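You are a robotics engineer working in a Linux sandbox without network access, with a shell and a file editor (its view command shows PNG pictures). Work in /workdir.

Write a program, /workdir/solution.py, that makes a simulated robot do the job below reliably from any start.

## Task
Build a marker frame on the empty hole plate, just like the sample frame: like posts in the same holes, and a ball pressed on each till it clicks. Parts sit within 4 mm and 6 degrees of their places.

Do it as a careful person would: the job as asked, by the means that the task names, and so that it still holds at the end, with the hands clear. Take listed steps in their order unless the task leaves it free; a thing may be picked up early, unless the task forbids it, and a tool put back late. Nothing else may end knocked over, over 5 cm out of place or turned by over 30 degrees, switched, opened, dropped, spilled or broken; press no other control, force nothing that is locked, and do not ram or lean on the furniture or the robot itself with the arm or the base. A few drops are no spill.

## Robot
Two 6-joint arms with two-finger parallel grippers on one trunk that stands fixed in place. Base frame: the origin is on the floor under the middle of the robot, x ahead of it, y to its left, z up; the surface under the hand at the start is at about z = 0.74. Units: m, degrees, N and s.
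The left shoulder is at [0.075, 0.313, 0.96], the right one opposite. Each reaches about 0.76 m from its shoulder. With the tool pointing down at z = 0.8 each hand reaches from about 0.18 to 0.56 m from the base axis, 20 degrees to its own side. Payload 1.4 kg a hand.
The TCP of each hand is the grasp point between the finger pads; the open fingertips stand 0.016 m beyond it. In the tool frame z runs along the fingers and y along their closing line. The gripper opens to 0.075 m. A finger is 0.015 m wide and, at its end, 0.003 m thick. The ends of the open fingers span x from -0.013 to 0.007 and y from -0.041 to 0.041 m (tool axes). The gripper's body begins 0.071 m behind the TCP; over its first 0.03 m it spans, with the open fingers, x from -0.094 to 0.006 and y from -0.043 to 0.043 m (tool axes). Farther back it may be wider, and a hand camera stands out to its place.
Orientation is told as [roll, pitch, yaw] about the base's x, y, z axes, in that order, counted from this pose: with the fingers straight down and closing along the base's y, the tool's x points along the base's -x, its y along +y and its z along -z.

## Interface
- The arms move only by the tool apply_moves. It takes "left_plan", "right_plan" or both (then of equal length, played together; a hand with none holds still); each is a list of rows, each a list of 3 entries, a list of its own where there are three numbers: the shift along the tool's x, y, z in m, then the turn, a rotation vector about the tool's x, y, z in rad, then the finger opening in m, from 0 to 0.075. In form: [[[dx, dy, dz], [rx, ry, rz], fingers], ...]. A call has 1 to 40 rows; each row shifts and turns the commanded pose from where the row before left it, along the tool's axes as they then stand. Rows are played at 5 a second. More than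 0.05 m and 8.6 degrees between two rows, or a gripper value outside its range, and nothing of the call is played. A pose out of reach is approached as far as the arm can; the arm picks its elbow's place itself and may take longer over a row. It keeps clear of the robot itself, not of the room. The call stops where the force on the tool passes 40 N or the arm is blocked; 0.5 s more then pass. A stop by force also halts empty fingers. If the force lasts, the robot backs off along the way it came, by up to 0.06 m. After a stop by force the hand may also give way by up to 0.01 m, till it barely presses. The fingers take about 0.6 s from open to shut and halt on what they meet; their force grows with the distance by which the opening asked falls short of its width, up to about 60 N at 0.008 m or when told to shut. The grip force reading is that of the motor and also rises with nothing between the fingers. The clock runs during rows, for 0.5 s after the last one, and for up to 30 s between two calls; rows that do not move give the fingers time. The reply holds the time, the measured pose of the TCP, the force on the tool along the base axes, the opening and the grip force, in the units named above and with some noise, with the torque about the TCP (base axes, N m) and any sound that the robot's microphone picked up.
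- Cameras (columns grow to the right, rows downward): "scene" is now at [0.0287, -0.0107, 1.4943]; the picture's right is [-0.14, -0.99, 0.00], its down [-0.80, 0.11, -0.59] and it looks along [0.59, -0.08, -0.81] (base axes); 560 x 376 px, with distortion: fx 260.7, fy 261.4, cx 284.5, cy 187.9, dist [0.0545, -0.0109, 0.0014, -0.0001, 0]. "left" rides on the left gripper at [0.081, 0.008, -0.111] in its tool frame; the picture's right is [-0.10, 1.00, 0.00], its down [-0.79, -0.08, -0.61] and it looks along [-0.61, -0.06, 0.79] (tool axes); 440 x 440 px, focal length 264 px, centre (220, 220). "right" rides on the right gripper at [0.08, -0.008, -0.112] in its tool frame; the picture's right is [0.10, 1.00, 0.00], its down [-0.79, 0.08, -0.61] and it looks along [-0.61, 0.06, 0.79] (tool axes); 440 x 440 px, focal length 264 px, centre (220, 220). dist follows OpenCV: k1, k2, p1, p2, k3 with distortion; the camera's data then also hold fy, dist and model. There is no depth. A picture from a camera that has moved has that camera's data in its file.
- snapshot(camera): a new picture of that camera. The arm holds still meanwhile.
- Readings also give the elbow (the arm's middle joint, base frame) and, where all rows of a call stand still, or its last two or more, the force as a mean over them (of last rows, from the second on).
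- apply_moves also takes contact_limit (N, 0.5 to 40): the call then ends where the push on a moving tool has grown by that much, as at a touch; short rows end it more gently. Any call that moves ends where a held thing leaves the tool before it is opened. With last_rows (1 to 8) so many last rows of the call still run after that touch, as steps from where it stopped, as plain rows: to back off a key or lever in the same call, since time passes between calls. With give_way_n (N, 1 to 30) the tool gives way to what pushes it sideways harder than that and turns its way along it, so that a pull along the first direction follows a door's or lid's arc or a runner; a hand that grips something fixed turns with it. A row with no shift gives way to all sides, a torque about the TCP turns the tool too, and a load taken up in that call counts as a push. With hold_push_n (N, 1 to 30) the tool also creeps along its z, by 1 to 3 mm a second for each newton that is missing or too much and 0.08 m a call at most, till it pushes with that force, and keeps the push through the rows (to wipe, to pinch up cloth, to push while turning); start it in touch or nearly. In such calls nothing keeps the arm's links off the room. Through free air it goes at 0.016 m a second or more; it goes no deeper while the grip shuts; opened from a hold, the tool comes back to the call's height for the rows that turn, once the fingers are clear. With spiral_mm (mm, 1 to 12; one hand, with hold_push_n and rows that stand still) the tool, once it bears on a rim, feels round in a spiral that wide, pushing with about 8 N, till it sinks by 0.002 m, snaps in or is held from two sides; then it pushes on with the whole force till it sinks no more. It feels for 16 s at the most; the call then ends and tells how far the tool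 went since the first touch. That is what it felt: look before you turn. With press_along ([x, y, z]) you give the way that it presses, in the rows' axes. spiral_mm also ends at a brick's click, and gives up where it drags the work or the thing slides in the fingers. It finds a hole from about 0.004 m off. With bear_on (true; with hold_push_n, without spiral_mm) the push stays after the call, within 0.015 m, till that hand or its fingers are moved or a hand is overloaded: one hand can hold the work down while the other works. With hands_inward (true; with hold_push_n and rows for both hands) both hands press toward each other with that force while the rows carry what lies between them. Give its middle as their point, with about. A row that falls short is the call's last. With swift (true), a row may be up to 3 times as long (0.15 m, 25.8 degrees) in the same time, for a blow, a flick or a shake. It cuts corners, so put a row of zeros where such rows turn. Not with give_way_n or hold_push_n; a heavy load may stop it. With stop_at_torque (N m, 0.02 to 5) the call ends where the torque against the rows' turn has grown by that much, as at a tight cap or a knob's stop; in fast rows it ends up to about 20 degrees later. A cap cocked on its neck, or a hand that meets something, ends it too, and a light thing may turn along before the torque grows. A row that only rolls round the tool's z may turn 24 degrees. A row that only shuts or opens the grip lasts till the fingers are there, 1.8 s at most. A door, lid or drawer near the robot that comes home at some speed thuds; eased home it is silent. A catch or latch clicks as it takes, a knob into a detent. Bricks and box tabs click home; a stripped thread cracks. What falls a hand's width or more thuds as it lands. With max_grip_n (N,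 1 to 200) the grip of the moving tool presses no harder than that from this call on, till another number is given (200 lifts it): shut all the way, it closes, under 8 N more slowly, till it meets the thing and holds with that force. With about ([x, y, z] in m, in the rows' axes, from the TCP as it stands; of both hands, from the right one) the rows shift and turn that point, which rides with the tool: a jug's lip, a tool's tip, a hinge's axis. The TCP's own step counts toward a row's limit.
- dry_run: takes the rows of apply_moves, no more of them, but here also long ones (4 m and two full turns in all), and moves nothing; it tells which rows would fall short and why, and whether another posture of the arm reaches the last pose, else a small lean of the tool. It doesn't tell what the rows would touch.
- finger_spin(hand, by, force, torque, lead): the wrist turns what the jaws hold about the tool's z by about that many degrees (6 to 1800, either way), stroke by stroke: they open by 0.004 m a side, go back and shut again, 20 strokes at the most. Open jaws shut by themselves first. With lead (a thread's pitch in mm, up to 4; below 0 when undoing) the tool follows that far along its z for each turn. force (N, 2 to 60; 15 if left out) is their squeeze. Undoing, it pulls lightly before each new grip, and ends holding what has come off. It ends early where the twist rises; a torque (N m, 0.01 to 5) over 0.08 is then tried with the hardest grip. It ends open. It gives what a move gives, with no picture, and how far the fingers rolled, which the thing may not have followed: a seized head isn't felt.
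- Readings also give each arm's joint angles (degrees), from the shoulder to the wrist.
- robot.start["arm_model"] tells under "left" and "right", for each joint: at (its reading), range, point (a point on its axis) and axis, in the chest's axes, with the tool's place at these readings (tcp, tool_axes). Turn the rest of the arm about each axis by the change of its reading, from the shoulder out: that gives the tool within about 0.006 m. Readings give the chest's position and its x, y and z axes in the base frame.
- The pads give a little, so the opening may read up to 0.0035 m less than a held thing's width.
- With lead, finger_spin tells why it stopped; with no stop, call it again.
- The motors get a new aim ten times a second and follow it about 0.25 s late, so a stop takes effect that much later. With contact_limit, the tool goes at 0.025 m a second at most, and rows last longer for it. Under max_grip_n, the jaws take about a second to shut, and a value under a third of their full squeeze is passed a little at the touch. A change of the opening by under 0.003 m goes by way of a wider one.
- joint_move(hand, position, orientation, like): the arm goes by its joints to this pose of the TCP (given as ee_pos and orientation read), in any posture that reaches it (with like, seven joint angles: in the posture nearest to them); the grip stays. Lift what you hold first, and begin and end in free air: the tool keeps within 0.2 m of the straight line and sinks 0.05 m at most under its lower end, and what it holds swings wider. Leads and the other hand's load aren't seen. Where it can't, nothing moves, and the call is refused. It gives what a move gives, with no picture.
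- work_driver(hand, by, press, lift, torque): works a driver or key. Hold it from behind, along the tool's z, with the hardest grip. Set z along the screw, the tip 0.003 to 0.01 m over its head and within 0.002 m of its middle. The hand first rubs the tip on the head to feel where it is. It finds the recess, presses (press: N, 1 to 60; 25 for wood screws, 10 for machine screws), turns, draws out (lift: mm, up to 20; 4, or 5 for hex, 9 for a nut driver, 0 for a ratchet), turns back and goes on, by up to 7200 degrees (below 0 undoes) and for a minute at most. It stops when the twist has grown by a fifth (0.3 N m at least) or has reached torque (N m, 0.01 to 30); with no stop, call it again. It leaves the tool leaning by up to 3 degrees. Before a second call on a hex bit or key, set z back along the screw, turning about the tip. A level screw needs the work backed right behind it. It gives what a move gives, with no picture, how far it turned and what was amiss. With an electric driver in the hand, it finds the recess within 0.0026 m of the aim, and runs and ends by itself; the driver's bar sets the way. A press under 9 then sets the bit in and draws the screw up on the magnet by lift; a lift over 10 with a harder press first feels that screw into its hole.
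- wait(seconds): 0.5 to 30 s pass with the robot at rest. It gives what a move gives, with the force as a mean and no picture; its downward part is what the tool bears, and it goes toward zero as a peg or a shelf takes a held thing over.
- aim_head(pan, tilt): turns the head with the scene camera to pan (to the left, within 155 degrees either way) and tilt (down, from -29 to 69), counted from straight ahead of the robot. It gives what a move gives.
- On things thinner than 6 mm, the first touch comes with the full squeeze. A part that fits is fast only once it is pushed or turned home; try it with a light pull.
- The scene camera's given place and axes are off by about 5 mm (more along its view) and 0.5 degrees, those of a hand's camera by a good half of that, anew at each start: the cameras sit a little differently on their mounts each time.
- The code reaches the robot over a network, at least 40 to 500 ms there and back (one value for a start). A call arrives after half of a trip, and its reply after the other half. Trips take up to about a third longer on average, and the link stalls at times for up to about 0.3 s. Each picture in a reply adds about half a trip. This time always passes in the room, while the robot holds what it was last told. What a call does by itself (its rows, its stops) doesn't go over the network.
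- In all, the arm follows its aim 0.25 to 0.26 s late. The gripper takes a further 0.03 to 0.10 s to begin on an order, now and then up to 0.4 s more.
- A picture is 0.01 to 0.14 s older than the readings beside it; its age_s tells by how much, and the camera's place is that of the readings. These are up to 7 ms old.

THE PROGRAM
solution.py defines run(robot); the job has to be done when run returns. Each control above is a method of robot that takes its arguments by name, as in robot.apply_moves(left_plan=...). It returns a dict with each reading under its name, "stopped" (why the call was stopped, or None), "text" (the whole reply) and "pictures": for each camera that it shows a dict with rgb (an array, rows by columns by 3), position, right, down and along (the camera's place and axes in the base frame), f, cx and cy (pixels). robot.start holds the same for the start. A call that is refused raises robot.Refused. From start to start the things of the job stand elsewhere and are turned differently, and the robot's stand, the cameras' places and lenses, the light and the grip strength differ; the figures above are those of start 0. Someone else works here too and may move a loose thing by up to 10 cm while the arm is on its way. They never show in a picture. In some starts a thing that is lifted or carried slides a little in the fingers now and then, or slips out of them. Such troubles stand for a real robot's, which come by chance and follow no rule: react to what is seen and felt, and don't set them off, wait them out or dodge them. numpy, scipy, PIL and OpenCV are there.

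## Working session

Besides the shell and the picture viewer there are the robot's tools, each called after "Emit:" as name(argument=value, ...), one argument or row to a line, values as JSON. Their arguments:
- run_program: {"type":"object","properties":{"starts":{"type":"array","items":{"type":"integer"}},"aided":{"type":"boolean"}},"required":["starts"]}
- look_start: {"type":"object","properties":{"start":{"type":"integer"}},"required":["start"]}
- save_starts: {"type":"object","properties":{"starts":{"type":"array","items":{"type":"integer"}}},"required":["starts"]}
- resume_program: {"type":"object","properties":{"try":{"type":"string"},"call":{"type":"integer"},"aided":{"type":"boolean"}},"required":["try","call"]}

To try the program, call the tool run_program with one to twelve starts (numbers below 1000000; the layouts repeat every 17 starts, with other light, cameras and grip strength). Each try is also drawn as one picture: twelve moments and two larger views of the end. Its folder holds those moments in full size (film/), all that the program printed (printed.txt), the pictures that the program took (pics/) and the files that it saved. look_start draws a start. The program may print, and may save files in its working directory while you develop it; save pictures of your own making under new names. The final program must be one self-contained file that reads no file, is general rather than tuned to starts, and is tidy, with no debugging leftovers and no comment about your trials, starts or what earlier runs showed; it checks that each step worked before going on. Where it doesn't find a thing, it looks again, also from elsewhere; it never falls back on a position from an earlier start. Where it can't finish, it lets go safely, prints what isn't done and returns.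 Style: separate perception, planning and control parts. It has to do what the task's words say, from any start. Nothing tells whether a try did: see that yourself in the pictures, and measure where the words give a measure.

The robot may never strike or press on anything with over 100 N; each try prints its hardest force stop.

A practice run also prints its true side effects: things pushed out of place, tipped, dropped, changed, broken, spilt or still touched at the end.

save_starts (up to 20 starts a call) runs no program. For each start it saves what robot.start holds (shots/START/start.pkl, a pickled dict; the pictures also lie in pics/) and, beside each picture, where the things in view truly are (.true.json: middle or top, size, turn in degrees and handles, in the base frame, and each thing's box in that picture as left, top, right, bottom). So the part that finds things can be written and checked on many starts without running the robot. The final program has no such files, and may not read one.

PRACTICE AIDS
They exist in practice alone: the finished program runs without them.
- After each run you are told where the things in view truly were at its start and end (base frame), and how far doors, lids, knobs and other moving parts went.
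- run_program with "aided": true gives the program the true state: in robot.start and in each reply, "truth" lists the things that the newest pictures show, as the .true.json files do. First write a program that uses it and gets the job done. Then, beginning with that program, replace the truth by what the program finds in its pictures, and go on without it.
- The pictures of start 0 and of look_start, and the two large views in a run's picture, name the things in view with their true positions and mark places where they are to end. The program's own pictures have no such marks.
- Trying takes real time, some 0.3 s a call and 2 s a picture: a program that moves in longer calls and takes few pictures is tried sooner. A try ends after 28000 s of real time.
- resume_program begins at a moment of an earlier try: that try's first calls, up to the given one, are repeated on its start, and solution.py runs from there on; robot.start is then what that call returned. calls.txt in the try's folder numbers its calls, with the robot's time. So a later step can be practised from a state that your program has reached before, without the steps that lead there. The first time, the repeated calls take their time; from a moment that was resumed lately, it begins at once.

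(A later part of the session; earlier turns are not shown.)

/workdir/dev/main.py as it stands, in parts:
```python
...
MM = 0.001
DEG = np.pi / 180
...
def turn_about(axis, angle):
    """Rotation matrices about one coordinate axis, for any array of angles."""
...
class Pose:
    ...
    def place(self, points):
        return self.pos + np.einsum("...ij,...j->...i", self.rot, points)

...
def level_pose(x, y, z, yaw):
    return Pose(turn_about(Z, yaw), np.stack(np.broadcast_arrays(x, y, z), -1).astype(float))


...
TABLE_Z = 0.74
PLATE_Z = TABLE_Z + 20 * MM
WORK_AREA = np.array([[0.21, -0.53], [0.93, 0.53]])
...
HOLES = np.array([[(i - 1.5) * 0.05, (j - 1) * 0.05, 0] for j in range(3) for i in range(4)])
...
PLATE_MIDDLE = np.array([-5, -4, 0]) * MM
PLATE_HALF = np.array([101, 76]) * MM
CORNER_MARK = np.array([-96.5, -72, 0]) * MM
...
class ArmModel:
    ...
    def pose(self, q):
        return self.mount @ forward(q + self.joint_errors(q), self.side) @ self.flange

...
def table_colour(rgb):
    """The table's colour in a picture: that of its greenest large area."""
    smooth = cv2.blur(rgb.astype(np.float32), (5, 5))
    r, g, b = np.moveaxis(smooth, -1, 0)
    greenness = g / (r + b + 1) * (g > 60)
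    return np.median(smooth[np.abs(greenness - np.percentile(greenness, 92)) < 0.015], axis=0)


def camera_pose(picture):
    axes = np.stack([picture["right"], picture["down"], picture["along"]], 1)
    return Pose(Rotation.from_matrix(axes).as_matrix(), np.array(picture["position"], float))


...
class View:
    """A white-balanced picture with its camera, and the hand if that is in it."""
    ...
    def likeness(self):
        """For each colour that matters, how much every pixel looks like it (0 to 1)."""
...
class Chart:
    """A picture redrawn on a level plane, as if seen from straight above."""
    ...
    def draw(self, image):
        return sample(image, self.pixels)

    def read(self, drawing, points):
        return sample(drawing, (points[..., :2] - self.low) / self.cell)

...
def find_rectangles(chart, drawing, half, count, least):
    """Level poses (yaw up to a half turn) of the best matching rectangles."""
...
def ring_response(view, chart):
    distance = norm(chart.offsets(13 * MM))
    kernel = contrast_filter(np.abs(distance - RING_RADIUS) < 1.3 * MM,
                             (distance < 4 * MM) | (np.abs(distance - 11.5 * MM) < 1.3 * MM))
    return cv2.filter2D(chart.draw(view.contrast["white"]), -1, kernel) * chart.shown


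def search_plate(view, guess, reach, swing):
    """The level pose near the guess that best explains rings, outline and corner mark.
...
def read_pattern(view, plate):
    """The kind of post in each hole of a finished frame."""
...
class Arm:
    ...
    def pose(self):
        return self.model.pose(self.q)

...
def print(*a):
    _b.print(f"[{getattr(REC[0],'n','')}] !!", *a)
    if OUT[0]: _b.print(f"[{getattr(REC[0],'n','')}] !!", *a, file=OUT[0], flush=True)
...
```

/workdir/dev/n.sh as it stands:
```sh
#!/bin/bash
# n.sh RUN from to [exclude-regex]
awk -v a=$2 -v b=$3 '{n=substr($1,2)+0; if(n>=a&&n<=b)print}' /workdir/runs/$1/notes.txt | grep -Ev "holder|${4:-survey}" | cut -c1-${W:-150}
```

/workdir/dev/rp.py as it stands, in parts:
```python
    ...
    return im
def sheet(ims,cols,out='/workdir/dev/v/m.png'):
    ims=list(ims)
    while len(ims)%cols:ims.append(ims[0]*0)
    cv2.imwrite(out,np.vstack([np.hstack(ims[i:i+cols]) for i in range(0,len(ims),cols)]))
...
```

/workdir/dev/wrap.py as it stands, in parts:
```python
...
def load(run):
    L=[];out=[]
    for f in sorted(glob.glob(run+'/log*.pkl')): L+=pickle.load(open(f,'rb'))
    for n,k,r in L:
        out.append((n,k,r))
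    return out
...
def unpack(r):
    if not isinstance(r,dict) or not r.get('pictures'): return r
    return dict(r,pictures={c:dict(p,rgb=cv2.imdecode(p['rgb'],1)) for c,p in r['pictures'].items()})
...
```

```bash
cd /workdir; cat src/p3_plan.py src/p3b_choice.py
```

```text
# =============================================================================
# Planning: what is where, and room for the hand
# =============================================================================

@dataclass(frozen=True, eq=False)
class Block:
    """Something in the way: a rounded rectangle, from the floor up to its pose."""
    pose: Pose
    half: np.ndarray
    radius: float = 0.0
    room: float = 10 * MM    # how far the hand would like to keep from it

    @classmethod
    def around(cls, part):
        radius = part.kind.radius
        low, high = part.at(radius - part.kind.below), part.at(part.kind.above - radius)
        middle, run = (low + high) / 2, high - low
        pose = level_pose(*middle[:2], max(low[Z], high[Z]) + radius, np.arctan2(run[Y], run[X]))
        return cls(pose, np.array([norm(run[:2]) / 2, 0]), radius, 18 * MM)

    def gaps(self, points):
        local = (points - self.pose.pos) @ self.pose.rot
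        x, y = np.abs(local[..., X]) - self.half[X], np.abs(local[..., Y]) - self.half[Y]
        beside = np.hypot(np.maximum(x, 0), np.maximum(y, 0)) - self.radius
        above = local[..., Z]
        return np.where(np.minimum(beside, above) > 0, np.hypot(beside, above), np.maximum(beside, above))


TABLE = Block(level_pose(0.57, 0, TABLE_Z, 0), np.array([0.5, 0.7]))
ROBOT_BODY = Block(level_pose(-0.03, 0, 0.89, 0), np.array([0.2, 0.5]), room=28 * MM)

# Points on the motor that stands out from the wrist and does not roll with the tool.
WRIST_MOTOR = np.array([[x, 35 * np.sin(angle), 35 * np.cos(angle)] for x in (-102, -82, -60)
                        for angle in spread(120 * DEG, 30 * DEG)]) * MM


def least_gaps(blocks, poses, points):
    """For each pose and block, how near these points of the tool come to it."""
    placed = poses.place_all(points)
    reach = norm(points).max() + 0.05
    gaps = [block.gaps(placed).min(-1) if block.gaps(poses.pos).min() < reach
            else np.full(poses.pos.shape[:-1], 0.05) for block in blocks]
    return np.stack(gaps, -1)


@lru_cache
def hand_points(opening):
    """Points on the skin of the fingers, the gripper's body and its camera."""
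    half = []
    for z in np.array([16, 8, 1, -6, -16, -26, -37, -48, -60]) * MM:
        far, thickness = np.interp(z, FINGER_Z, FINGER_FAR_X), np.interp(z, FINGER_Z, FINGER_THICKNESS)
        xs = np.linspace(far, FINGER_NEAR_X, 2 + int((FINGER_NEAR_X - far) / (14 * MM)))
        half.append(grid_of(xs, opening / 2 + np.array([0, thickness]), [z]))
    half.append(grid_of([-98 * MM, -86 * MM], opening / 2 + np.array([0, 14, 28]) * MM, [-55 * MM]))
    half.append(grid_of(np.linspace(-97, 9, 7), [9, 28, 47], [-70]) * MM)
    half.append(grid_of([-97, 9], [9, 28, 47], [-90, -110]) * MM)
    half.append(grid_of([25, 45], [8], [-122]) * MM)
    half += [grid_of([x], [9, 26], [z]) * MM for x, z in ((66, -117), (79, -107), (93, -98), (108, -118), (85, -139))]
    half = np.vstack(half)
    return np.vstack([half, half * [1, -1, 1]])


def hand_gaps(blocks, model, q, points):
    """For each posture and block, how near these points of the tool, or the wrist's motor, come to it."""
    poses = model.pose(q)
    unrolled = Pose(poses.rot @ turn_about(Z, model.side * q[:, 5]), poses.place(-WRIST_TO_TCP))
    return np.minimum(least_gaps(blocks, poses, points), least_gaps(blocks, unrolled, WRIST_MOTOR))


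def part_points(part):
    """Points on the skin of a part."""
    first, second = across(part.axis)
    ring = np.array([first, second, -first, -second]) * part.kind.radius
    heights = np.linspace(-part.kind.below, part.kind.body, 5)
    return (part.origin + heights[:, None, None] * part.axis + ring).reshape(-1, 3)


@dataclass(frozen=True)
class Slot:
    """One part of the frame: a post in a hole, or the ball on that post."""
    kind: Kind
    hole: int
    post: Kind

    def __str__(self):
        return f"{self.kind.name} at {HOLE_NAMES[self.hole]}"

    def on(self, plate):
        return seated(self.kind, plate, self.hole, self.post)

    @property
    def base(self):
        return Slot(self.post, self.hole, self.post)


@dataclass(frozen=True)
class Layout:
    """Where everything on the table is."""
    table: Block
    plate: Pose
    sample: Pose
    slots: tuple
    filled: frozenset = frozenset()
    loose: tuple = ()
    holders: tuple = ()
    clutter: tuple = ()

    @property
    def plates(self):
        return self.plate, self.sample

    @property
    def missing(self):
        return [slot for slot in self.slots if slot not in self.filled]

    def mounted(self, but=None):
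        return ([slot.on(self.sample) for slot in self.slots]
                + [slot.on(self.plate) for slot in self.filled if slot != but])

    def slabs(self):
        return ([Block(plate_middle(plate), PLATE_HALF) for plate in self.plates]
                + [Block(holder, HOLDER_HALF) for holder in self.holders])

    def walls(self):
        """Behind and beside the table there may be walls."""
        ways = np.array([[1, 0], [0, 1], [0, -1]]) * (self.table.half + 1)
        return [Block(self.table.pose.shifted([*way, 1]), np.ones(2), room=20 * MM) for way in ways]

    def blocks(self, but=None):
        """Everything that is in the way, but for one loose part or filled slot."""
        parts = [part for part in self.loose if part is not but] + self.mounted(but)
        return [TABLE, ROBOT_BODY, *self.walls(), *self.slabs(), *(Block(*patch) for patch in self.clutter),
                *map(Block.around, parts)]

    def on_table(self, part):
        return covers(self.table.pose, self.table.half, part.middle, -25 * MM)

    def support(self, point):
        """The height of what a part at this place rests on."""
        return max([TABLE_Z] + [slab.pose.pos[Z] for slab in self.slabs() if covers(slab.pose, slab.half, point)])


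# =============================================================================
# Planning: grips and stances
# =============================================================================

SPINS = np.arange(0, 360, 6) * DEG
LEANS = np.arange(-39, 52, 3) * DEG
SQUARE = np.array([0, 180]) * DEG
CAMERA_IN_TOOL = np.array([81, 0, -111]) * MM
LOOK_LIFT = 75 * MM
IMPOSSIBLE = 1000.0


@dataclass(frozen=True, eq=False)
class Stance:
    """A pose of the tool at a part, and that part in the tool frame."""
    cost: float
    tool: Pose
    grip: Part


def cost_of(option):
    return option.cost


def pick_opening(grip):
    return 2 * (grip.kind.radius + abs(grip.origin[Y])) + 20 * MM


def tilt_of(grip):
    """How far the tool leans when the gripped part is upright."""
    return np.arctan2(-grip.axis[X], -grip.axis[Z])


@lru_cache
def upright_grips(kind):
    """An upright part in the tool frame, for each lean of the tool."""
    pad = np.array([-1, 0, 4] if kind is BALL else [2, 0, 10]) * MM
    tilts = np.r_[-10:35:5, 33:54:3, 53:63:2] * DEG
    usual = max(kind.body / 2 + 1 * MM, kind.body - 16 * MM)
    heights = np.where(tilts < 52 * DEG, usual, kind.body - 7 * MM) * (kind is not BALL)
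    return [Part(kind, pad - axis * height, axis) for axis, height in zip(UP @ tool_rotation(tilts, 0.0), heights)]


def stance_costs(model, poses, grip, blocks):
    """For tool poses with this grip: how much the hand lacks ease, room and sight of the part."""
    q = model.joints(poses)
    possible = in_range(q) & in_range(model.joints(poses.shifted(LOOK_LIFT * UP)), 3 * DEG)
    possible &= poses.rot[:, Z, Z] < -0.4
    costs = np.full(len(q), IMPOSSIBLE)
    if not possible.any():
        return costs
    poses, q = poses[possible], q[possible]
    gaps = hand_gaps(blocks, model, q, hand_points(round(pick_opening(grip), 3)))
    wanted = np.array([block.room for block in blocks])
    crowding = np.sum((np.maximum(wanted - gaps, 0) / (5 * MM)) ** 2, -1)
    crowding[np.any(gaps < wanted / 7, -1)] = IMPOSSIBLE
    sight_lines = np.linspace([grip.tip, grip.origin], [CAMERA_IN_TOOL] * 2, 14)[2:].reshape(-1, 3)
    parts = [block for block in blocks if block.radius] or [ROBOT_BODY]
    hidden = 2 * ramp(least_gaps(parts, poses, sight_lines).min(-1), 9 * MM, 2 * MM)
    to_limit = np.minimum(q - JOINT_RANGE[0], JOINT_RANGE[1] - q).min(-1)
    strain = ((q[:, 5] / (80 * DEG)) ** 2 + ((q[:, 4] - np.pi / 2) / (45 * DEG)) ** 2
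              + 2 * ramp(q[:, 2], 65 * DEG, 34 * DEG) + 2 * ramp(to_limit, 8 * DEG, 0)
              + 30 * poses.rot[:, Z, Y] ** 2)
    costs[possible] = np.minimum(crowding + hidden + strain, IMPOSSIBLE)
    return costs


def upright_stance(model, grip, part, blocks):
    """The best of the tool poses that put the gripped part where an upright part is."""
    rot = tool_rotation(tilt_of(grip), 0.0)
    rot = turn_about(Z, SPINS) @ turn_between(rot @ grip.axis, UP) @ rot
    poses = Pose(rot, part.origin - rot @ grip.origin)
    costs = stance_costs(model, poses, grip, blocks)
    return Stance(costs.min(), poses[costs.argmin()], grip)


def lying_stances(model, part, blocks, skews, aside=0.0):
    """Ways to grip a lying part, with the tool's yaw off the part's heading by one of the skews.

    A ball's middle then sits so far aside from the tool's middle plane.
    """
    lean, skew = grid_of(LEANS, skews).T
    rot = tool_rotation(lean, np.arctan2(part.axis[Y], part.axis[X]) + skew)
    if part.kind is BALL:
        pad, spot = np.array([1.5 * MM, aside, 8.5 * MM]), part.origin
    else:
        pad, spot = np.array([3.5, 0, 13]) * MM, part.at(part.kind.body - 6 * MM)
    poses = Pose(rot, spot - rot @ pad)
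    costs = stance_costs(model, poses, Part(part.kind, pad), blocks) + (10 if aside else 25) * np.sin(skew) ** 2
    return [Stance(costs[index], poses[index], part.moved(poses[index].inverse()))
            for index in np.flatnonzero(costs < IMPOSSIBLE)]


def ways_to_take(model, part, blocks):
    """The stances from which a part can be gripped.  A lying ball may also be taken askew or endwise."""
    if part.upright:
        return [upright_stance(model, grip, part, blocks) for grip in upright_grips(part.kind)]
    if part.kind is not BALL:
        return lying_stances(model, part, blocks, SQUARE)
    stances = lying_stances(model, part, blocks, np.add.outer(SQUARE, spread(56 * DEG, 8 * DEG)).ravel())
    for sign in (-1, 1):
        stances += lying_stances(model, part, blocks, sign * 90 * DEG + spread(16 * DEG, 4 * DEG), -sign * 4 * MM)
    return stances


def shifted_to(stance, part):
    """A stance's tool pose, following the part to where it has been found since."""
    tool, planned = stance.tool, stance.grip.moved(stance.tool)
    swing = np.arctan2(np.cross(planned.axis, part.axis)[Z], dot(planned.axis[:2], part.axis[:2]))
    if not part.upright and abs(swing) < 15 * DEG:
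        tool = tool.turned(turn_about(Z, swing), planned.middle)
    return tool.shifted(part.middle - planned.middle)


def nearest_pose(grip, part, tool):
    """The tool pose that puts the gripped part where part is, turning least from tool."""
    rot = turn_between(tool.rot @ grip.axis, part.axis) @ tool.rot
    return Pose(rot, part.origin - rot @ grip.origin)


# =============================================================================
# Planning: paths
# =============================================================================

ROW_STEP, ROW_TURN = 22 * MM, 5 * DEG
TRAVEL_ROOM = 24 * MM
ARCHES = np.array([0, 5, 10, 15]) * DEG


def straight(start, end, step=ROW_STEP):
    """Poses on the straight way from start to end, without start."""
    swing = turn_vector(end.rot @ start.rot.T)
    count = int(np.ceil(max(norm(end.pos - start.pos) / step, norm(swing) / ROW_TURN, 1)))
    shares = np.linspace(0, 1, count + 1)[1:, None]
    return Pose(turn(shares * swing) @ start.rot, start.pos + shares * (end.pos - start.pos))


def sweep(model, start, end, arch):
    """Joint angles from one pose to another, slowing toward the end; midway the shoulder lifts by arch."""
    first, last = model.joints(start), model.joints(end)
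    rows = max(norm(end.pos - start.pos) / ROW_STEP, np.abs(last - first).max() / ROW_TURN) + 2 * arch / ROW_TURN
    shares = 1 - (1 - np.linspace(0, 1, int(1.15 * rows) + 3)[1:, None]) ** 1.5
    return first + shares * (last - first) - arch * np.sin(np.pi * shares) * (JOINTS == SHOULDER_JOINT)


def route(model, start, end, blocks, points):
    """Joint angles that rise, cross and sink from start to end, as low as leaves room."""
    best = (np.inf, None)
    for arch, level in grid_of(ARCHES, np.arange(min(start.pos[Z], end.pos[Z]), 1.0, 10 * MM)):
        first, last = (pose.shifted(max(level - pose.pos[Z], 0) * UP) for pose in (start, end))
        if not in_range(model.joints(first), 6 * DEG) or not in_range(model.joints(last), 6 * DEG):
            continue
        crossing = sweep(model, first, last, arch)
        path = [model.joints(straight(start, first))] if level > start.pos[Z] else []
        path += [crossing] + ([model.joints(straight(last, end, 15 * MM))] if level > end.pos[Z] else [])
        path = np.vstack(path)
        if not in_range(path, 6 * DEG).all():
            continue
        halfway = (crossing + np.vstack([model.joints(first), crossing[:-1]])) / 2
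        gaps = hand_gaps(blocks, model, np.vstack([crossing, halfway]), points)
        lack = np.sum(np.maximum(TRAVEL_ROOM - gaps, 0) ** 2)
        if lack < best[0]:
            best = (lack, path)
        if lack == 0:
            break
    return best[1]


def park_pose(side):
    """Where a hand hides nothing from the head camera."""
    return Pose(tool_rotation(0.0, 10 * DEG * side), np.array([0.27, 0.395 * side, 0.96]))


def search_poses(side):
    """Poses from which a hand's camera sweeps its half of the table."""
    return [Pose(tool_rotation(tilt * DEG, side * yaw * DEG), np.array([x, side * y, 0.95]))
            for x, y, tilt, yaw in ((0.28, 0.36, -10, 5), (0.3, 0.24, -10, -35), (0.33, 0.08, 0, -40),
                                    (0.46, 0.12, 10, -25), (0.46, 0.3, 10, 0))]


def viewing_postures(model, plate, blocks, count):
    """Joint angles, as unlike each other as may be, from which the camera sees the plate well."""
    tilt, swing, distance, aside = grid_of(np.array([0, 15, 30, 40]) * DEG, spread(50 * DEG, 25 * DEG),
                                           [0.24, 0.29, 0.34, 0.4, 0.46], spread(20 * DEG, 20 * DEG)).T
    yaw = bearing(model.side, plate.pos) + swing
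    slant = np.minimum(tilt + 18 * DEG, np.maximum(45 * DEG, tilt + 15 * DEG))
    eye = plate.pos + distance[:, None] * (np.cos(slant)[:, None] * UP
                                           - np.sin(slant)[:, None] * heading(yaw + aside))
    rot = tool_rotation(tilt, yaw)
    poses = Pose(rot, eye - rot @ CAMERA_IN_TOOL)
    q = model.joints(poses)
    usable = in_range(q) & (poses.pos[:, X] > 0.25)
    usable &= hand_gaps(blocks, model, np.nan_to_num(q), hand_points(FULL_OPENING)).min(-1) > 27 * MM
    q, blur = q[usable], (distance / np.cos(slant))[usable]
    if not len(q):
        return q
    q = q[blur <= max(0.49, np.sort(blur)[:3 * count].max())]
    traits = q * [3, 1.5, 1, 1.5, 1.5, 1]
    chosen = [norm(traits - traits.mean(0)).argmin()]
    while len(chosen) < min(count, len(q)):
        chosen.append(norm(traits[:, None] - traits[chosen]).min(1).argmax())
    return q[chosen[:1] + sorted(chosen[1:], key=lambda index: q[index, 5])]
# =============================================================================
# Planning: which part goes next, and where
# =============================================================================

RELAY_COST = 14.0
EASY_REACH = 0.69
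LONGEST_PULL = 42 * MM


@dataclass(frozen=True, eq=False)
class Move:
    """A part, the arm that takes it and how, and the slot that it is meant for.

    A move that is not direct only puts the part down where it can be gripped better.
    """
    cost: float
    side: int
    part: Part
    stance: Stance
    slot: Slot
    direct: bool


@dataclass(frozen=True, eq=False)
class Trouble:
    """A place where a step has failed, and with which arm and grip."""
    place: np.ndarray
    side: int
    grip: Part


def wariness(troubles, side, grip, part):
    """The cost of trying again what has failed; another grip or arm costs less."""
    return sum(9 + (trouble.side == side) * (3 + 6 * (angle_between(trouble.grip.axis, grip.axis) < 11 * DEG))
               for trouble in troubles if norm(trouble.place - part.origin) < 15 * MM)


def can_stand_up(grip):
    """Whether the hand keeps clear of the table when it holds the lying part upright."""
    return -40 * DEG < tilt_of(grip) < 52 * DEG and abs(grip.axis[Y]) < 0.2


def overturn_cost(tilt):
    """The more a ball lies on its head, the harder it is to stand up."""
    return (np.maximum(tilt - LYING_BALL_TILT, 0) / (8 * DEG)) ** 2


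def relay_cost(grip, part):
    """The cost of putting a part down and taking it anew; twice if it cannot be stood up at once."""
    if part.upright or can_stand_up(grip):
        return RELAY_COST + (tilt_of(grip) / (45 * DEG)) ** 2
    return 2 * RELAY_COST + overturn_cost(angle_between(tool_rotation(LEANS[2:-2], 0.0) @ grip.axis, UP).min())


def mount_stance(model, grip, slot, layout):
    """Mounting is surest with the camera looking down on the plate at a slant."""
    stance = upright_stance(model, grip, slot.on(layout.plate), layout.blocks(slot.base))
    tilt = tilt_of(grip) / DEG
    return replace(stance, cost=stance.cost + ((tilt - 12) / 18) ** 2 + 2 * max(tilt - 48, 0))


def choose_move(models, layout, slots, troubles):
    """The next move toward filling these slots, or None if no part for them can be gripped.

    Parts are shared out among the slots first.  Then goes the part that is easy
    to take and whose slot would be hardest to reach once the others are filled.
    """
    @lru_cache(maxsize=None)
    def picks(part):
        """The best ways to take a part, as (cost, cost of a relay, side, stance)."""
        ways = [(stance.cost + wariness(troubles, side, stance.grip, part),
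                 relay_cost(stance.grip, part), side, stance)
                for side, model in models.items() for stance in ways_to_take(model, part, layout.blocks(part))]
        return sorted(ways, key=lambda way: way[0] + way[1])[:60]

    @lru_cache(maxsize=None)
    def mounting(side, grip, slot):
        return (mount_stance(models[side], grip, slot, layout).cost
                + wariness(troubles, side, grip, slot.on(layout.plate)))

    def best_move(part, slot):
        easiest = min(mounting(side, grip, slot) for side in models for grip in upright_grips(slot.kind))
        moves = [Move(IMPOSSIBLE, 0, part, None, slot, False)]
        for cost, relay, side, stance in picks(part):
            moves.append(Move(cost + relay + easiest, side, part, stance, slot, False))
            if cost < IMPOSSIBLE and (part.upright or part.kind is not BALL):
                moves.append(Move(cost + mounting(side, stance.grip, slot), side, part, stance, slot, True))
        return min(moves, key=cost_of)

    chosen = []
    for kind in (*POSTS, BALL):
        table = [[best_move(part, slot) for slot in slots if slot.kind is kind]
                 for part in layout.loose if part.kind is kind]
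        if table:
            pairs = zip(*linear_sum_assignment([[move.cost for move in row] for row in table]))
            chosen += [table[row][column] for row, column in pairs]

    def urgency(move):
        if not move.direct:
            return 10 * (not move.part.upright) - 0.3 * move.cost
        crowded = replace(layout, filled=layout.filled | set(slots) - {move.slot})
        now, later = (mount_stance(models[move.side], move.stance.grip, move.slot, state).cost
                      for state in (layout, crowded))
        return min(later - now, 30) - 0.3 * (move.cost - now)

    return max((move for move in chosen if move.cost < IMPOSSIBLE), key=urgency, default=None)


def free_places(layout, count):
    """Well spaced places on the table with much room, in easy reach of both arms."""
    places = grid_of(np.arange(0.3, 0.63, 0.02), spread(0.4, 0.02), [TABLE_Z])
    room = np.min([block.gaps(places) for block in layout.blocks() if block is not TABLE], axis=0)
    merit = (np.minimum(room, 70 * MM) - (room < 30 * MM) - 0.1 * norm(places - [0.42, 0, TABLE_Z])
             - 15 * MM * ramp(places[:, X], 0.35, 0.3))
    chosen = []
    for place in places[np.argsort(-merit)]:
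        if len(chosen) < count and all(norm(place - other) > 70 * MM for other in chosen):
            chosen.append(place)
    return chosen


def standing_spots(models, side, held, layout, slot):
    """Ways to stand the held part on the table; the costs include taking it on to the slot."""
    blocks = layout.blocks()
    mounts = sorted(((mount_stance(model, grip, slot, layout).cost, model, grip)
                     for model in models.values() for grip in upright_grips(held.kind)), key=score_of)[:8]
    for place in free_places(layout, 14):
        part = Part(held.kind, place + held.kind.below * UP)
        stance = upright_stance(models[side], held, part, blocks)
        if stance.cost < IMPOSSIBLE:
            later = min(cost + upright_stance(model, grip, part, blocks).cost for cost, model, grip in mounts)
            yield replace(stance, cost=stance.cost + later - mounts[0][0])


def lying_spots(models, side, held, layout):
    """Ways to lay the held part on the table; the costs include standing it up afterwards."""
    blocks, kind = layout.blocks(), held.kind
    tilts = angle_between(tool_rotation(LEANS, 0.0) @ held.axis, UP)
    if kind is BALL:
        unfit = overturn_cost(tilts) + IMPOSSIBLE * (tilts < 60 * DEG)
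    else:
        unfit = ((tilts - 90 * DEG) / (2 * DEG)) ** 2
    for place in free_places(layout, 8):
        for yaw in np.arange(0, 360, 20) * DEG:
            rot = tool_rotation(LEANS, yaw)
            poses = Pose(rot, place + kind.radius * UP - rot @ held.middle)
            costs = stance_costs(models[side], poses, held, blocks)
            best = np.argmin(costs + unfit)
            if costs[best] + unfit[best] < IMPOSSIBLE:
                part = held.moved(poses[best])
                later = min((stance.cost + relay_cost(stance.grip, part) for model in models.values()
                             for stance in lying_stances(model, part, blocks, SQUARE)), default=IMPOSSIBLE)
                yield Stance(costs[best] + unfit[best] + later, poses[best], held)


def choose_spot(models, side, held, layout, slot):
    """The stance that puts the held part down so that it is easiest to go on from there, or None."""
    spots = list(standing_spots(models, side, held, layout, slot))
    if all(spot.cost > RELAY_COST for spot in spots):
        spots += lying_spots(models, side, held, layout)
    return min(spots, key=cost_of, default=None)


def choose_pull(layout, longest):
    """A short free shift of the plate, if that is needed to bring all holes within reach."""
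    def farthest(shift):
        places = layout.plate.place(HOLES[[slot.hole for slot in layout.missing]]) + shift
        return np.min([norm((places - shoulder_of(side))[:, :2]) for side in SIDES.values()], axis=0).max()

    if farthest(0.0) < EASY_REACH or longest < 10 * MM:
        return None
    corners = grid_of(np.linspace(-1, 1, 21), np.linspace(-1, 1, 15), [0]) * [*PLATE_HALF, 0] - 15 * MM * UP
    footprint = plate_middle(layout.plate).place(corners)
    others = replace(layout, plate=layout.sample, filled=frozenset()).blocks()[1:]
    shifts = [length * heading(angle) for length in np.linspace(0.4, 1, 4) * longest
              for angle in np.arange(120, 241, 15) * DEG]
    free = [shift for shift in shifts if min(block.gaps(footprint + shift).min() for block in others) > 6 * MM]
    return min(free, key=farthest, default=None)


def pulls_straight(layout, slot, shift):
    """Whether a pull at this slot's post shifts the plate without turning it much."""
    return norm(np.cross(slot.on(layout.plate).origin - plate_middle(layout.plate).pos, unit(shift))) < 40 * MM
```

```bash
cd /workdir; ls runs/028_start111; cat dev/dbg.py | head -60; cat > dev/t_flip.py <<'E'
import sys;sys.path.insert(0,'/workdir/dev')
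import glob,pickle,numpy as np,wrap,main as M
from main import *
def margins(pic):
    view=View(pic,camera_pose(pic),table_colour(pic['rgb']))
    chart = Chart(view, *WORK_AREA, 4 * MM, (TABLE_Z + PLATE_Z) / 2)
    out=[]
    for middle in find_rectangles(chart, chart.draw(view.likeness["dark"]), PLATE_HALF, 4, 0.35):
        tries=[]
        for yaw in (middle.yaw, middle.yaw + np.pi):
            pos = middle.pos - turn_about(Z, yaw) @ PLATE_MIDDLE
            p,s=search_plate(view, level_pose(*pos, yaw), 12 * MM, 6 * DEG)[:2]
            tries.append((s,p))
        tries.sort(key=lambda t:-t[0])
        if tries[0][0]>8: out.append((tries[0][0],tries[0][0]-tries[1][0],tries[0][1],len(read_pattern(view,tries[0][1]))))
    return out
if __name__=='__main__':
  for run in sorted(glob.glob('/workdir/runs/'+sys.argv[1])):
    L=pickle.load(open(run+'/log00.pkl','rb'))
    for n,(name,k,r) in enumerate(L):
        if name=='snapshot' and k['camera']=='scene':
            pic=wrap.unpack(r)['pictures']['scene']
            print(run[-12:],n,' | '.join('%.1f m%.1f (%.0f,%.0f,%.0f) n%d'%(s,m,p.pos[0]*1e3,p.pos[1]*1e3,p.yaw/DEG,c) for s,m,p,c in margins(pic)),flush=True)
            break
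E
time python3 dev/t_flip.py '02[5-8]*'
```

```text
calls.txt
film
film.png
log00.pkl
log01.pkl
log02.pkl
log03.pkl
log04.pkl
main_used.py
notes.txt
pics
printed.txt
solution.py


# ---- development only
np.set_printoptions(precision=2, suppress=True, linewidth=220)
REC = [None]
import sys as _sys, builtins as _b
OUT = [None]
def print(*a):
    _b.print(f"[{getattr(REC[0],'n','')}] !!", *a)
    if OUT[0]: _b.print(f"[{getattr(REC[0],'n','')}] !!", *a, file=OUT[0], flush=True)
def _fmt(a):
    if isinstance(a, Part): return f"{a.kind.name[0]}@{np.round(a.origin*1000,1)}" + ("" if a.tilt < 0.01 else f"ax{a.axis}")
    if isinstance(a, (float, np.floating)): return f"{a:.2f}"
    return str(a)
def note(arm, tag, *a):
    R = REC[0]; x = ""
    if R is None: return
    if arm is not None:
        r = arm.reply
        if tag in ('dipped', 'sunk', 'pushed', 'gripped', 'gap', 'down'): x = f" F={np.round(arm.force)} w={arm.width*1000:.1f} {r.get('heard') or ''}"
    _b.print(f"[{getattr(R,'n','')}]{'' if arm is None else arm.name[0]} {tag}", *map(_fmt, a), x, file=OUT[0] or _sys.stdout, flush=True)
def note_truth(arm, slot):
    T = getattr(REC[0], 'truth', None)
    if not T: return
    p = arm.held.moved(arm.pose).middle
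    note(None, "      truth", [(t['name'][:6], t['centre'], t['tilt']) for t in T if t['name'] == 'hole plate' or (t['name'].endswith(('post', 'ball')) and norm(np.array(t['centre'][:2]) - p[:2]) < 0.02)], "thought", np.round(p, 4).tolist())Traceback (most recent call last):
  File "/workdir/dev/t_flip.py", line 23, in <module>
    print(run[-12:],n,' | '.join('%.1f m%.1f (%.0f,%.0f,%.0f) n%d'%(s,m,p.pos[0]*1e3,p.pos[1]*1e3,p.yaw/DEG,c) for s,m,p,c in margins(pic)),flush=True)
    ~~~~~^^^^^^^^^^^^^^^^^^^^^^^^^^^^^^^^^^^^^^^^^^^^^^^^^^^^^^^^^^^^^^^^^^^^^^^^^^^^^^^^^^^^^^^^^^^^^^^^^^^^^^^^^^^^^^^^^^^^^^^^^^^^^^^^^^^^^^^^^^^^^^
TypeError: print() got an unexpected keyword argument 'flush'

real	0m0.964s
user	0m0.904s
sys	0m0.130s
```

```bash
cd /workdir; sed -i 's/^from main import \*/from main import *\nfrom builtins import print/' dev/t_flip.py; time python3 dev/t_flip.py '02[5-8]*'
```

```text
/025_start24 8 15.4 m3.2 (419,22,-177) n0 | 10.6 m3.6 (777,32,-108) n6
/025_start39 8 16.8 m7.7 (537,89,-85) n0 | 10.1 m2.9 (776,149,-89) n6
/025_start41 8 16.8 m3.4 (430,34,-178) n0 | 13.2 m4.3 (796,43,-108) n6
/025_start42 8 17.5 m7.0 (562,-51,-92) n0 | 11.5 m6.0 (788,-11,-77) n6
/025_start43 8 17.0 m6.9 (451,86,0) n0 | 12.7 m5.4 (776,-3,-95) n6
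/025_start45 8 11.0 m4.4 (774,84,-93) n6 | 17.3 m7.0 (561,82,-82) n0
/025_start48 8 17.6 m6.9 (549,-92,-89) n0 | 11.3 m5.0 (737,-32,-82) n6
/025_start49 8 16.6 m5.7 (501,77,32) n0 | 8.7 m2.4 (802,159,-99) n6
/026_start51 8 13.2 m6.1 (779,172,-75) n6 | 17.2 m6.3 (506,54,-36) n0
/026_start52 8 16.5 m4.4 (425,-67,38) n0 | 12.6 m5.4 (755,-124,-93) n6
/026_start54 8 16.0 m6.4 (404,-123,-13) n0 | 8.1 m3.4 (770,-120,-75) n6
/026_start55 8 15.3 m3.0 (651,51,95) n0 | 10.4 m3.7 (848,89,-90) n6
/026_start57 8 10.2 m3.5 (778,56,-102) n6 | 16.7 m7.0 (559,41,-95) n0
/026_start61 8 15.9 m3.7 (474,83,92) n0 | 9.8 m3.1 (772,152,-95) n6
/026_start63 8 17.1 m6.4 (543,-3,-90) n0 | 11.5 m5.0 (789,-32,-84) n6
/026_start64 8 13.7 m2.9 (348,44,64) n0 | 9.1 m2.1 (791,80,-100) n6
/026_start67 8 16.9 m7.0 (538,5,-90) n0 | 12.6 m5.7 (788,-20,-82) n6
/027_start69 8 15.8 m4.0 (448,-54,38) n0 | 10.4 m3.3 (787,-111,-93) n6
/027_start70 8 15.2 m2.3 (390,-1,172) n0 | 12.1 m4.5 (758,44,-89) n6
/027_start72 8 16.0 m3.4 (658,63,95) n0 | 10.8 m4.3 (858,105,-90) n6
/027_start73 8 17.1 m6.7 (541,81,-84) n0 | 11.3 m4.4 (779,141,-87) n6
/027_start75 8 16.5 m3.8 (427,27,-178) n0 | 12.3 m4.6 (792,35,-108) n6
/027_start76 8 15.7 m6.3 (534,-52,-92) n0 | 10.7 m4.7 (747,-11,-77) n6
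/027_start77 8 17.5 m6.6 (470,78,0) n0 | 13.5 m5.0 (799,-8,-93) n6
/027_start78 8 17.1 m4.5 (481,72,92) n0 | 11.4 m3.9 (776,141,-96) n6
/027_start79 8 11.4 m4.2 (760,84,-93) n6 | 17.0 m7.0 (552,81,-82) n0
/027_start81 8 11.5 m3.5 (806,67,-100) n6 | 15.9 m3.7 (352,34,64) n0
/027_start82 8 17.3 m6.4 (558,-96,-89) n0 | 11.8 m5.3 (748,-38,-82) n6
/027_start83 8 16.6 m5.7 (501,65,30) n0
028_start100 8 16.8 m6.2 (484,68,30) n0 | 8.4 m2.5 (783,148,-99) n6
028_start101 8 16.5 m6.6 (530,5,-90) n0 | 8.8 m2.7 (777,-19,-84) n6
028_start102 8 13.4 m5.5 (780,152,-74) n6 | 16.9 m6.0 (511,33,-36) n0
028_start103 8 16.3 m4.2 (436,-62,38) n0 | 12.3 m4.9 (771,-116,-93) n6
028_start104 8 16.0 m2.8 (402,-0,172) n0 | 13.1 m5.4 (766,41,-89) n6
028_start105 8 13.1 m3.2 (412,-120,-13) n0 | 11.7 m5.2 (777,-111,-74) n6
028_start106 8 15.1 m3.5 (636,64,95) n0 | 10.3 m4.3 (831,105,-90) n6
028_start107 8 17.0 m6.8 (532,85,-85) n0 | 13.0 m5.3 (771,141,-89) n6
028_start108 8 10.1 m3.6 (774,55,-102) n6 | 16.2 m5.6 (552,37,-94) n0
028_start109 8 15.6 m3.2 (425,34,-178) n0 | 10.4 m3.4 (785,43,-108) n6
028_start110 8 16.8 m9.2 (543,-43,-92) n0 | 10.9 m4.9 (769,0,-78) n6
028_start111 8 16.3 m5.6 (471,78,0) n0 | 11.6 m4.2 (806,-12,-93) n6
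real	0m11.531s
user	0m11.172s
sys	0m0.412s
```

```bash
cd /workdir; cat > dev/t_flip2.py <<'E'
import sys;sys.path.insert(0,'/workdir/dev')
import glob,pickle,numpy as np,wrap,main as M,cv2
from main import *
from builtins import print
def parts(view,pose):
    span=0.17
    chart = Chart(view, pose.pos - span, pose.pos + span, 1.5 * MM, PLATE_Z)
    rings = ring_response(view, chart)
    rings = np.clip(rings / max(np.percentile(rings, 99.95), 0.05), 0, 1).astype(np.float32)
    soft_rings = cv2.GaussianBlur(cv2.dilate(rings, np.ones((5, 5))), (0, 0), 1.5)
    mark = cv2.GaussianBlur(chart.draw(view.likeness["orange"]), (0, 0), 3)
    dark = (chart.draw(view.likeness["dark"]) - 0.5) * chart.shown
    border = np.array([[x, y, 0] for x in (-1, -0.5, 0, 0.5, 1) for y in (-1, -0.33, 0.33, 1) if 1 in (abs(x), abs(y))])
    inner = PLATE_MIDDLE + border * [*(PLATE_HALF - 6 * MM), 0]
    return chart.read(soft_rings, pose.place(HOLES)).sum(-1),4 * chart.read(mark, pose.place(CORNER_MARK)[None])[0],8 * chart.read(dark, pose.place(inner)).mean(-1),chart
run=sorted(glob.glob('/workdir/runs/'+sys.argv[1]))[0];L=wrap.load(run);n=int(sys.argv[2])
pic=wrap.unpack(L[n][2])['pictures']['scene']
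view=View(pic,camera_pose(pic),table_colour(pic['rgb']))
chart = Chart(view, *WORK_AREA, 4 * MM, (TABLE_Z + PLATE_Z) / 2)
ims=[]
for middle in find_rectangles(chart, chart.draw(view.likeness["dark"]), PLATE_HALF, 4, 0.35):
    for yaw in (middle.yaw, middle.yaw + np.pi):
        pos = middle.pos - turn_about(Z, yaw) @ PLATE_MIDDLE
        p,s=search_plate(view, level_pose(*pos, yaw), 12 * MM, 6 * DEG)[:2]
        a,b,c,ch=parts(view,p)
        print(np.round(p.pos*1e3),round(p.yaw/DEG),'%.1f = rings %.1f mark %.1f dark %.1f'%(s,a,b,c))
    im=np.clip(ch.draw(view.rgb)*150,0,255).astype(np.uint8)[...,::-1]
    o=np.repeat((ch.draw(view.likeness['orange'])*255).astype(np.uint8)[...,None],3,-1)
    ims.append(np.vstack([im[:220,:220],o[:220,:220]]))
cv2.imwrite('/workdir/dev/v/m.png',cv2.resize(np.hstack(ims[:2]),None,fx=2,fy=2,interpolation=cv2.INTER_CUBIC))
E
python3 dev/t_flip2.py 028_start111 268
```

```text
[470.  78. 760.] 0 14.3 = rings 9.2 mark 2.1 dark 3.0
[469.  76. 760.] 178 8.9 = rings 8.9 mark 0.0 dark 0.2
[798.  -8. 760.] 87 7.4 = rings 4.2 mark 0.0 dark 3.2
[806. -12. 760.] -93 11.6 = rings 6.5 mark 1.7 dark 3.4
```

View /workdir/dev/v/m.png

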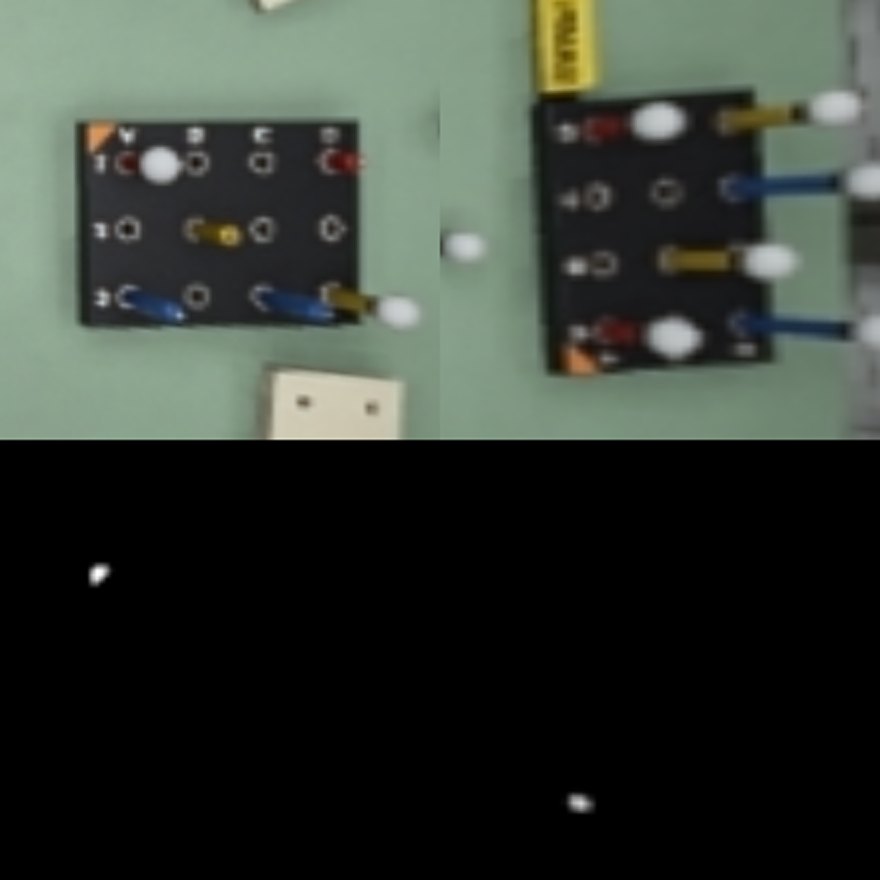

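```bash
cd /workdir; W=220 bash dev/n.sh 028_start111 255 335 'xxxx' | grep -Ev "steer|refit|held|truth" | head -70; grep "head shift" runs/028_start111/notes.txt
```

```text
[257]r plate 6 [ 0.16 -0.02  0.02] [-0.01 -0.05 -0.01] 
[257] post 0.94 [ 0.27  0.02 -0.01] 
[258]r dipped [-0.9  -0.86 -4.68]  F=[-1. -2.  2.] w=22.8 
[259]r plate 6 [ 0.09 -0.1  -0.54] [-0.03 -0.02 -0.03] 
[259] post 0.77 [-0.29 -0.31 -0.  ] 
[259]r gap [ 0.05 -0.38  4.66]  F=[-1. -2.  2.] w=22.8 
[260]r pushed 9 [-1.04 -1.07 -3.82]  F=[-0.  0. 10.] w=22.8 
[261]r pushed 14 [-1.2  -1.15 -8.43]  F=[ 0.  2. 18.] w=22.8 snap
[268] survey 2 s@[537.5  30.  760. ] s@[379.5  30.  760. ] m@[535.5 130.  760. ] m@[443.   80.5 760. ] l@[391.  132.5 760. ] l@[492.  132.5 760. ] b@[ 436. -308.  760.] b@[648.   6. 760.] b@[ 558. -316.  760.] b@[ 561.5 
[268] PLATE MOVED [-1.32 -1.99  0.  ] 178.39 
[268] MOVE -1 b@[ 436. -308.  760.] ball at B2 30.00 2.10 True None 
[270] settle 758.55 3.33 1.45 margin 38.26 
[270] study 1.00 0.79 b@[ 444.1 -304.8  760. ] 
[272]r at 0.72 b@[ 445.8 -304.9  760. ] [-1.78 -0.09  0.77] 
[274]r at 0.76 b@[ 445.9 -304.9  760. ] [-1.79 -0.09  0.78] 
[274] settle 760.27 3.99 -0.27 margin 100.76 
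[274]r gripping [-3.47 -0.15  3.36] [-0.5  -0.   -0.87] 
[275]r gripped  F=[-1. -0. -1.] w=22.9 
[278]r plate not seen 
[278] post 0.00 [0. 0. 0.] 
[278] !! the medium post at B2 does not show
[283] survey 2 s@[537.5  30.  760. ] s@[379.5  30.  760. ] m@[535.5 130.  760. ] m@[442.5  81.5 760. ] l@[391.  132.5 760. ] l@[492.  132.5 760. ] b@[ 558. -316.  760.] b@[649.5   6.  760. ] b@[ 561.5 -213.5  760. ] 
[283]r SET DOWN b@[400. -60. 760.] 2.14 
[286]r down [-0.36  0.68 -0.87]  F=[-1. -1.  2.] w=22.8 
[292] survey 2 b@[400. -60. 760.] s@[537.5  30.  760. ] s@[379.5  30.  760. ] m@[535.5 130.  760. ] m@[441.5  82.  760. ] l@[392.5 132.5 760. ] l@[492.  132.5 760. ] b@[ 558. -316.  760.] b@[648.   6. 760.] b@[ 561.5 -21
[294]l plate not seen 
[296]l plate not seen 
[300]r plate not seen 
[302]r plate not seen 
[305] survey 2 b@[400. -60. 760.] s@[537.5  30.  760. ] s@[379.5  30.  760. ] m@[535.5 130.  760. ] m@[442.5  81.5 760. ] l@[392.5 132.5 760. ] l@[492.  132.5 760. ] b@[ 558.  -317.5  760. ] b@[648.   6. 760.] b@[ 560.5 
[305] MOVE -1 b@[ 558.  -317.5  760. ] ball at C3 20.00 0.85 True None 
[307] settle 759.87 4.00 0.13 margin 37.60 
[307] study 1.00 0.78 b@[ 565.1 -312.   760. ] 
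[309]r at 0.71 b@[ 567.3 -312.7  760. ] [-1.66 -0.09  1.09] 
[311]r at 0.67 b@[ 567.3 -312.7  760. ] [-1.68 -0.09  1.11] 
[311] settle 761.24 3.87 -1.24 margin 86.79 
[311]r gripping [-3.43 -0.27  3.06] [-0.34 -0.01 -0.94] 
[312]r gripped  F=[ 0. -0. -1.] w=22.9 
[315]r plate not seen 
[315] post 0.21 [ 1.04  1.14 -0.  ] 
[315] !! the long post at C3 does not show
[320] survey 2 b@[400. -60. 760.] s@[537.5  30.  760. ] s@[379.5  30.  760. ] m@[535.5 130.  760. ] m@[441.5  82.  760. ] l@[392.5 132.5 760. ] l@[492.  132.5 760. ] b@[648.   6. 760.] b@[ 560.5 -213.5  760. ] 
[320]r SET DOWN b@[320. -40. 760.] 1.28 
[323]r down [ 1.01 -0.98 -2.14]  F=[-1. -1.  3.] w=22.9 
[324]r down [ 1.14 -1.15 -2.47]  F=[-1. -1.  6.] w=22.9 
[330] survey 2 b@[320. -40. 760.] b@[400. -60. 760.] b@[649.5   6.  760. ] b@[ 561.5 -213.5  760. ] 
[330] PLATE MOVED [3. 2. 0.] -178.50 
[332]l plate 12 [-1.56  0.29  0.  ] [ 0.07 -0.    0.14] 
[334]l plate 11 [-0.18 -0.48  0.39] [ 0.   -0.01 -0.06] 
[51] head shift [-5.43  4.02  0.  ] 
```

```bash
cd /workdir; sed -i 's/view=View(pic,camera_pose(pic),table/view=View(pic,camera_pose(pic).shifted(np.array(eval(sys.argv[3]))*MM),table/' dev/t_flip2.py; sed -i 's/^    for yaw in (middle.yaw/    print("rect",np.round(middle.pos*1e3),middle.yaw\/DEG)\n    for yaw in (middle.yaw/' dev/t_flip2.py; python3 dev/t_flip2.py 028_start111 268 '[-5.43,4.02,0]';python3 dev/t_flip2.py 028_start111 268 '[0,0,0]';  python3 dev/t_flip2.py 028_start111 330 '[-5.43,4.02,0]'
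```

```text
rect [478.  78. 750.] 0.0
[471.  82. 760.] 0 8.8 = rings 5.8 mark 1.0 dark 2.2
[464.  80. 760.] 178 8.9 = rings 8.9 mark 0.0 dark 0.1
rect [786.  -6. 750.] 90.0
[794.  -4. 760.] 88 7.5 = rings 4.5 mark 0.0 dark 3.1
[802.  -8. 760.] -93 11.5 = rings 6.5 mark 1.7 dark 3.3
rect [462.  74. 750.] 0.0
[470.  78. 760.] 0 14.3 = rings 9.2 mark 2.1 dark 3.0
[469.  76. 760.] 178 8.9 = rings 8.9 mark 0.0 dark 0.2
rect [790. -10. 750.] 90.0
[798.  -8. 760.] 87 7.4 = rings 4.2 mark 0.0 dark 3.2
[806. -12. 760.] -93 11.6 = rings 6.5 mark 1.7 dark 3.4
rect [474.  78. 750.] 0.0
[467.  82. 760.] 0 13.6 = rings 8.8 mark 1.8 dark 3.0
[466.  80. 760.] 180 9.0 = rings 9.1 mark 0.0 dark -0.0
rect [786.  -6. 750.] 90.0
[794.  -4. 760.] 88 7.5 = rings 4.5 mark 0.0 dark 3.1
[802.  -8. 760.] -93 11.5 = rings 6.5 mark 1.7 dark 3.3
```

```bash
cd /workdir; cat > dev/t_flip3.py <<'E'
import sys;sys.path.insert(0,'/workdir/dev')
import glob,pickle,numpy as np,wrap,main as M,time
from main import *
from builtins import print
def allr(pic,reach,swing):
    view=View(pic,camera_pose(pic),table_colour(pic['rgb']))
    chart = Chart(view, *WORK_AREA, 4 * MM, (TABLE_Z + PLATE_Z) / 2)
    out=[]
    for middle in find_rectangles(chart, chart.draw(view.likeness["dark"]), PLATE_HALF, 4, 0.35):
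        tries=[]
        for yaw in (middle.yaw, middle.yaw + np.pi):
            pos = middle.pos - turn_about(Z, yaw) @ PLATE_MIDDLE
            p,s=search_plate(view, level_pose(*pos, yaw), reach * MM, swing * DEG)[:2]
            tries.append((s,p))
        tries.sort(key=lambda t:-t[0])
        out.append((tries[0][0],tries[0][0]-tries[1][0],tries[0][1]))
    return sorted(out,key=lambda t:-t[0])
for run in sorted(glob.glob('/workdir/runs/'+sys.argv[1])):
    L=wrap.load(run)
    ns=[n for n,(name,k,r) in enumerate(L) if name=='snapshot' and k['camera']=='scene']
    rows=[]
    for n in ns[::int(sys.argv[4])]:
        o=allr(wrap.unpack(L[n][2])['pictures']['scene'],float(sys.argv[2]),float(sys.argv[3]))
        rows.append([o[0][0],o[0][1],o[1][0] if len(o)>1 else 0,o[1][1] if len(o)>1 else 0,o[2][0] if len(o)>2 else 0])
    r=np.array(rows)
    print(run[-12:],len(r),'best min %.1f marg %.1f | second min %.1f marg %.1f | third max %.1f'%(*r.min(0)[:4],r[:,4].max()),flush=True)
E
(time python3 dev/t_flip3.py '028*' 21 6 2 > /tmp/a.txt) 2>&1 | grep real & (time python3 dev/t_flip3.py '027*' 21 6 2 > /tmp/b.txt) 2>&1 | grep real; wait; cat /tmp/a.txt /tmp/b.txt
```

```text
real	0m37.541s
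real	0m41.809s
028_start100 13 best min 12.3 marg 5.5 | second min 8.3 marg 2.3 | third max 0.0
028_start101 9 best min 13.1 marg 5.0 | second min 8.7 marg 2.6 | third max 0.0
028_start102 13 best min 14.1 marg 4.5 | second min 13.4 marg 4.2 | third max 0.0
028_start103 13 best min 13.5 marg 2.9 | second min 12.3 marg 4.9 | third max 0.0
028_start104 9 best min 13.2 marg 2.8 | second min 12.5 marg 2.6 | third max 0.0
028_start105 10 best min 13.8 marg 5.7 | second min 11.7 marg 4.3 | third max 0.0
028_start106 10 best min 12.1 marg 2.5 | second min 10.3 marg 4.2 | third max 0.0
028_start107 10 best min 15.0 marg 6.5 | second min 13.0 marg 5.3 | third max 0.0
028_start108 13 best min 13.2 marg 5.1 | second min 10.0 marg 3.6 | third max 0.0
028_start109 14 best min 13.0 marg 2.8 | second min 10.3 marg 3.3 | third max 0.0
028_start110 9 best min 14.6 marg 6.1 | second min 7.0 marg 2.1 | third max 0.0
028_start111 13 best min 13.2 marg 4.9 | second min 11.5 marg 3.9 | third max 0.0
/027_start69 11 best min 12.0 marg 2.7 | second min 10.3 marg 3.0 | third max 0.0
/027_start70 9 best min 12.4 marg 1.7 | second min 12.0 marg 4.1 | third max 0.0
/027_start72 9 best min 12.3 marg 3.0 | second min 10.5 marg 4.3 | third max 0.0
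/027_start73 10 best min 14.7 marg 6.3 | second min 11.2 marg 4.3 | third max 0.0
/027_start75 15 best min 13.1 marg 2.9 | second min 12.2 marg 4.2 | third max 0.0
/027_start76 10 best min 13.0 marg 5.5 | second min 9.4 marg 4.3 | third max 0.0
/027_start77 10 best min 14.8 marg 5.8 | second min 13.4 marg 5.0 | third max 0.0
/027_start78 10 best min 14.3 marg 2.9 | second min 11.4 marg 3.7 | third max 0.0
/027_start79 10 best min 15.0 marg 6.9 | second min 11.3 marg 3.9 | third max 0.0
/027_start81 9 best min 12.2 marg 2.9 | second min 11.5 marg 3.2 | third max 0.0
/027_start82 9 best min 13.1 marg 5.0 | second min 11.4 marg 4.4 | third max 0.0
/027_start83 13 best min 11.6 marg 4.8 | second min 7.9 marg 1.4 | third max 0.0
```

```bash
cd /workdir; sed -i 's/12 \* MM, 6 \* DEG/21 * MM, 6 * DEG/' dev/t_flip2.py; for r in 027_start83 028_start100 028_start101; do python3 dev/t_flip2.py $r 8 '[0,0,0]'; cp dev/v/m.png dev/v/m_$r.png; done; python3 - <<'E'
import cv2,numpy as np
ims=[cv2.imread('/workdir/dev/v/m_%s.png'%r) for r in ('027_start83','028_start100','028_start101')]
cv2.imwrite('/workdir/dev/v/m.png',np.hstack([i[:,440:] for i in ims]))
E
```

```text
rect [502.  62. 750.] 29.999999999999996
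[501.  65. 760.] 30 16.6 = rings 10.5 mark 2.7 dark 3.3
[503.  65. 760.] -150 11.0 = rings 10.5 mark 0.0 dark 0.4
rect [790. 150. 750.] 81.0
[790. 156. 760.] 86 6.4 = rings 3.6 mark 0.0 dark 2.7
[802. 144. 760.] -99 7.9 = rings 4.6 mark 0.8 dark 2.4
rect [482.  62. 750.] 29.999999999999996
[484.  68. 760.] 30 16.9 = rings 10.9 mark 2.7 dark 3.2
[486.  68. 760.] -149 10.8 = rings 10.8 mark 0.0 dark 0.0
rect [774. 154. 750.] 81.0
[771. 157. 760.] 84 6.0 = rings 3.5 mark 0.0 dark 2.5
[783. 148. 760.] -99 8.4 = rings 5.0 mark 1.3 dark 2.2
rect [526.  10. 750.] 90.0
[531.   6. 760.] 90 10.0 = rings 10.7 mark 0.0 dark -1.0
[530.   5. 760.] -90 16.6 = rings 11.0 mark 2.2 dark 3.4
rect [766. -18. 750.] 99.0
[767. -17. 760.] 99 6.2 = rings 3.7 mark 0.0 dark 2.5
[777. -19. 760.] -84 8.8 = rings 4.9 mark 1.4 dark 2.5
```

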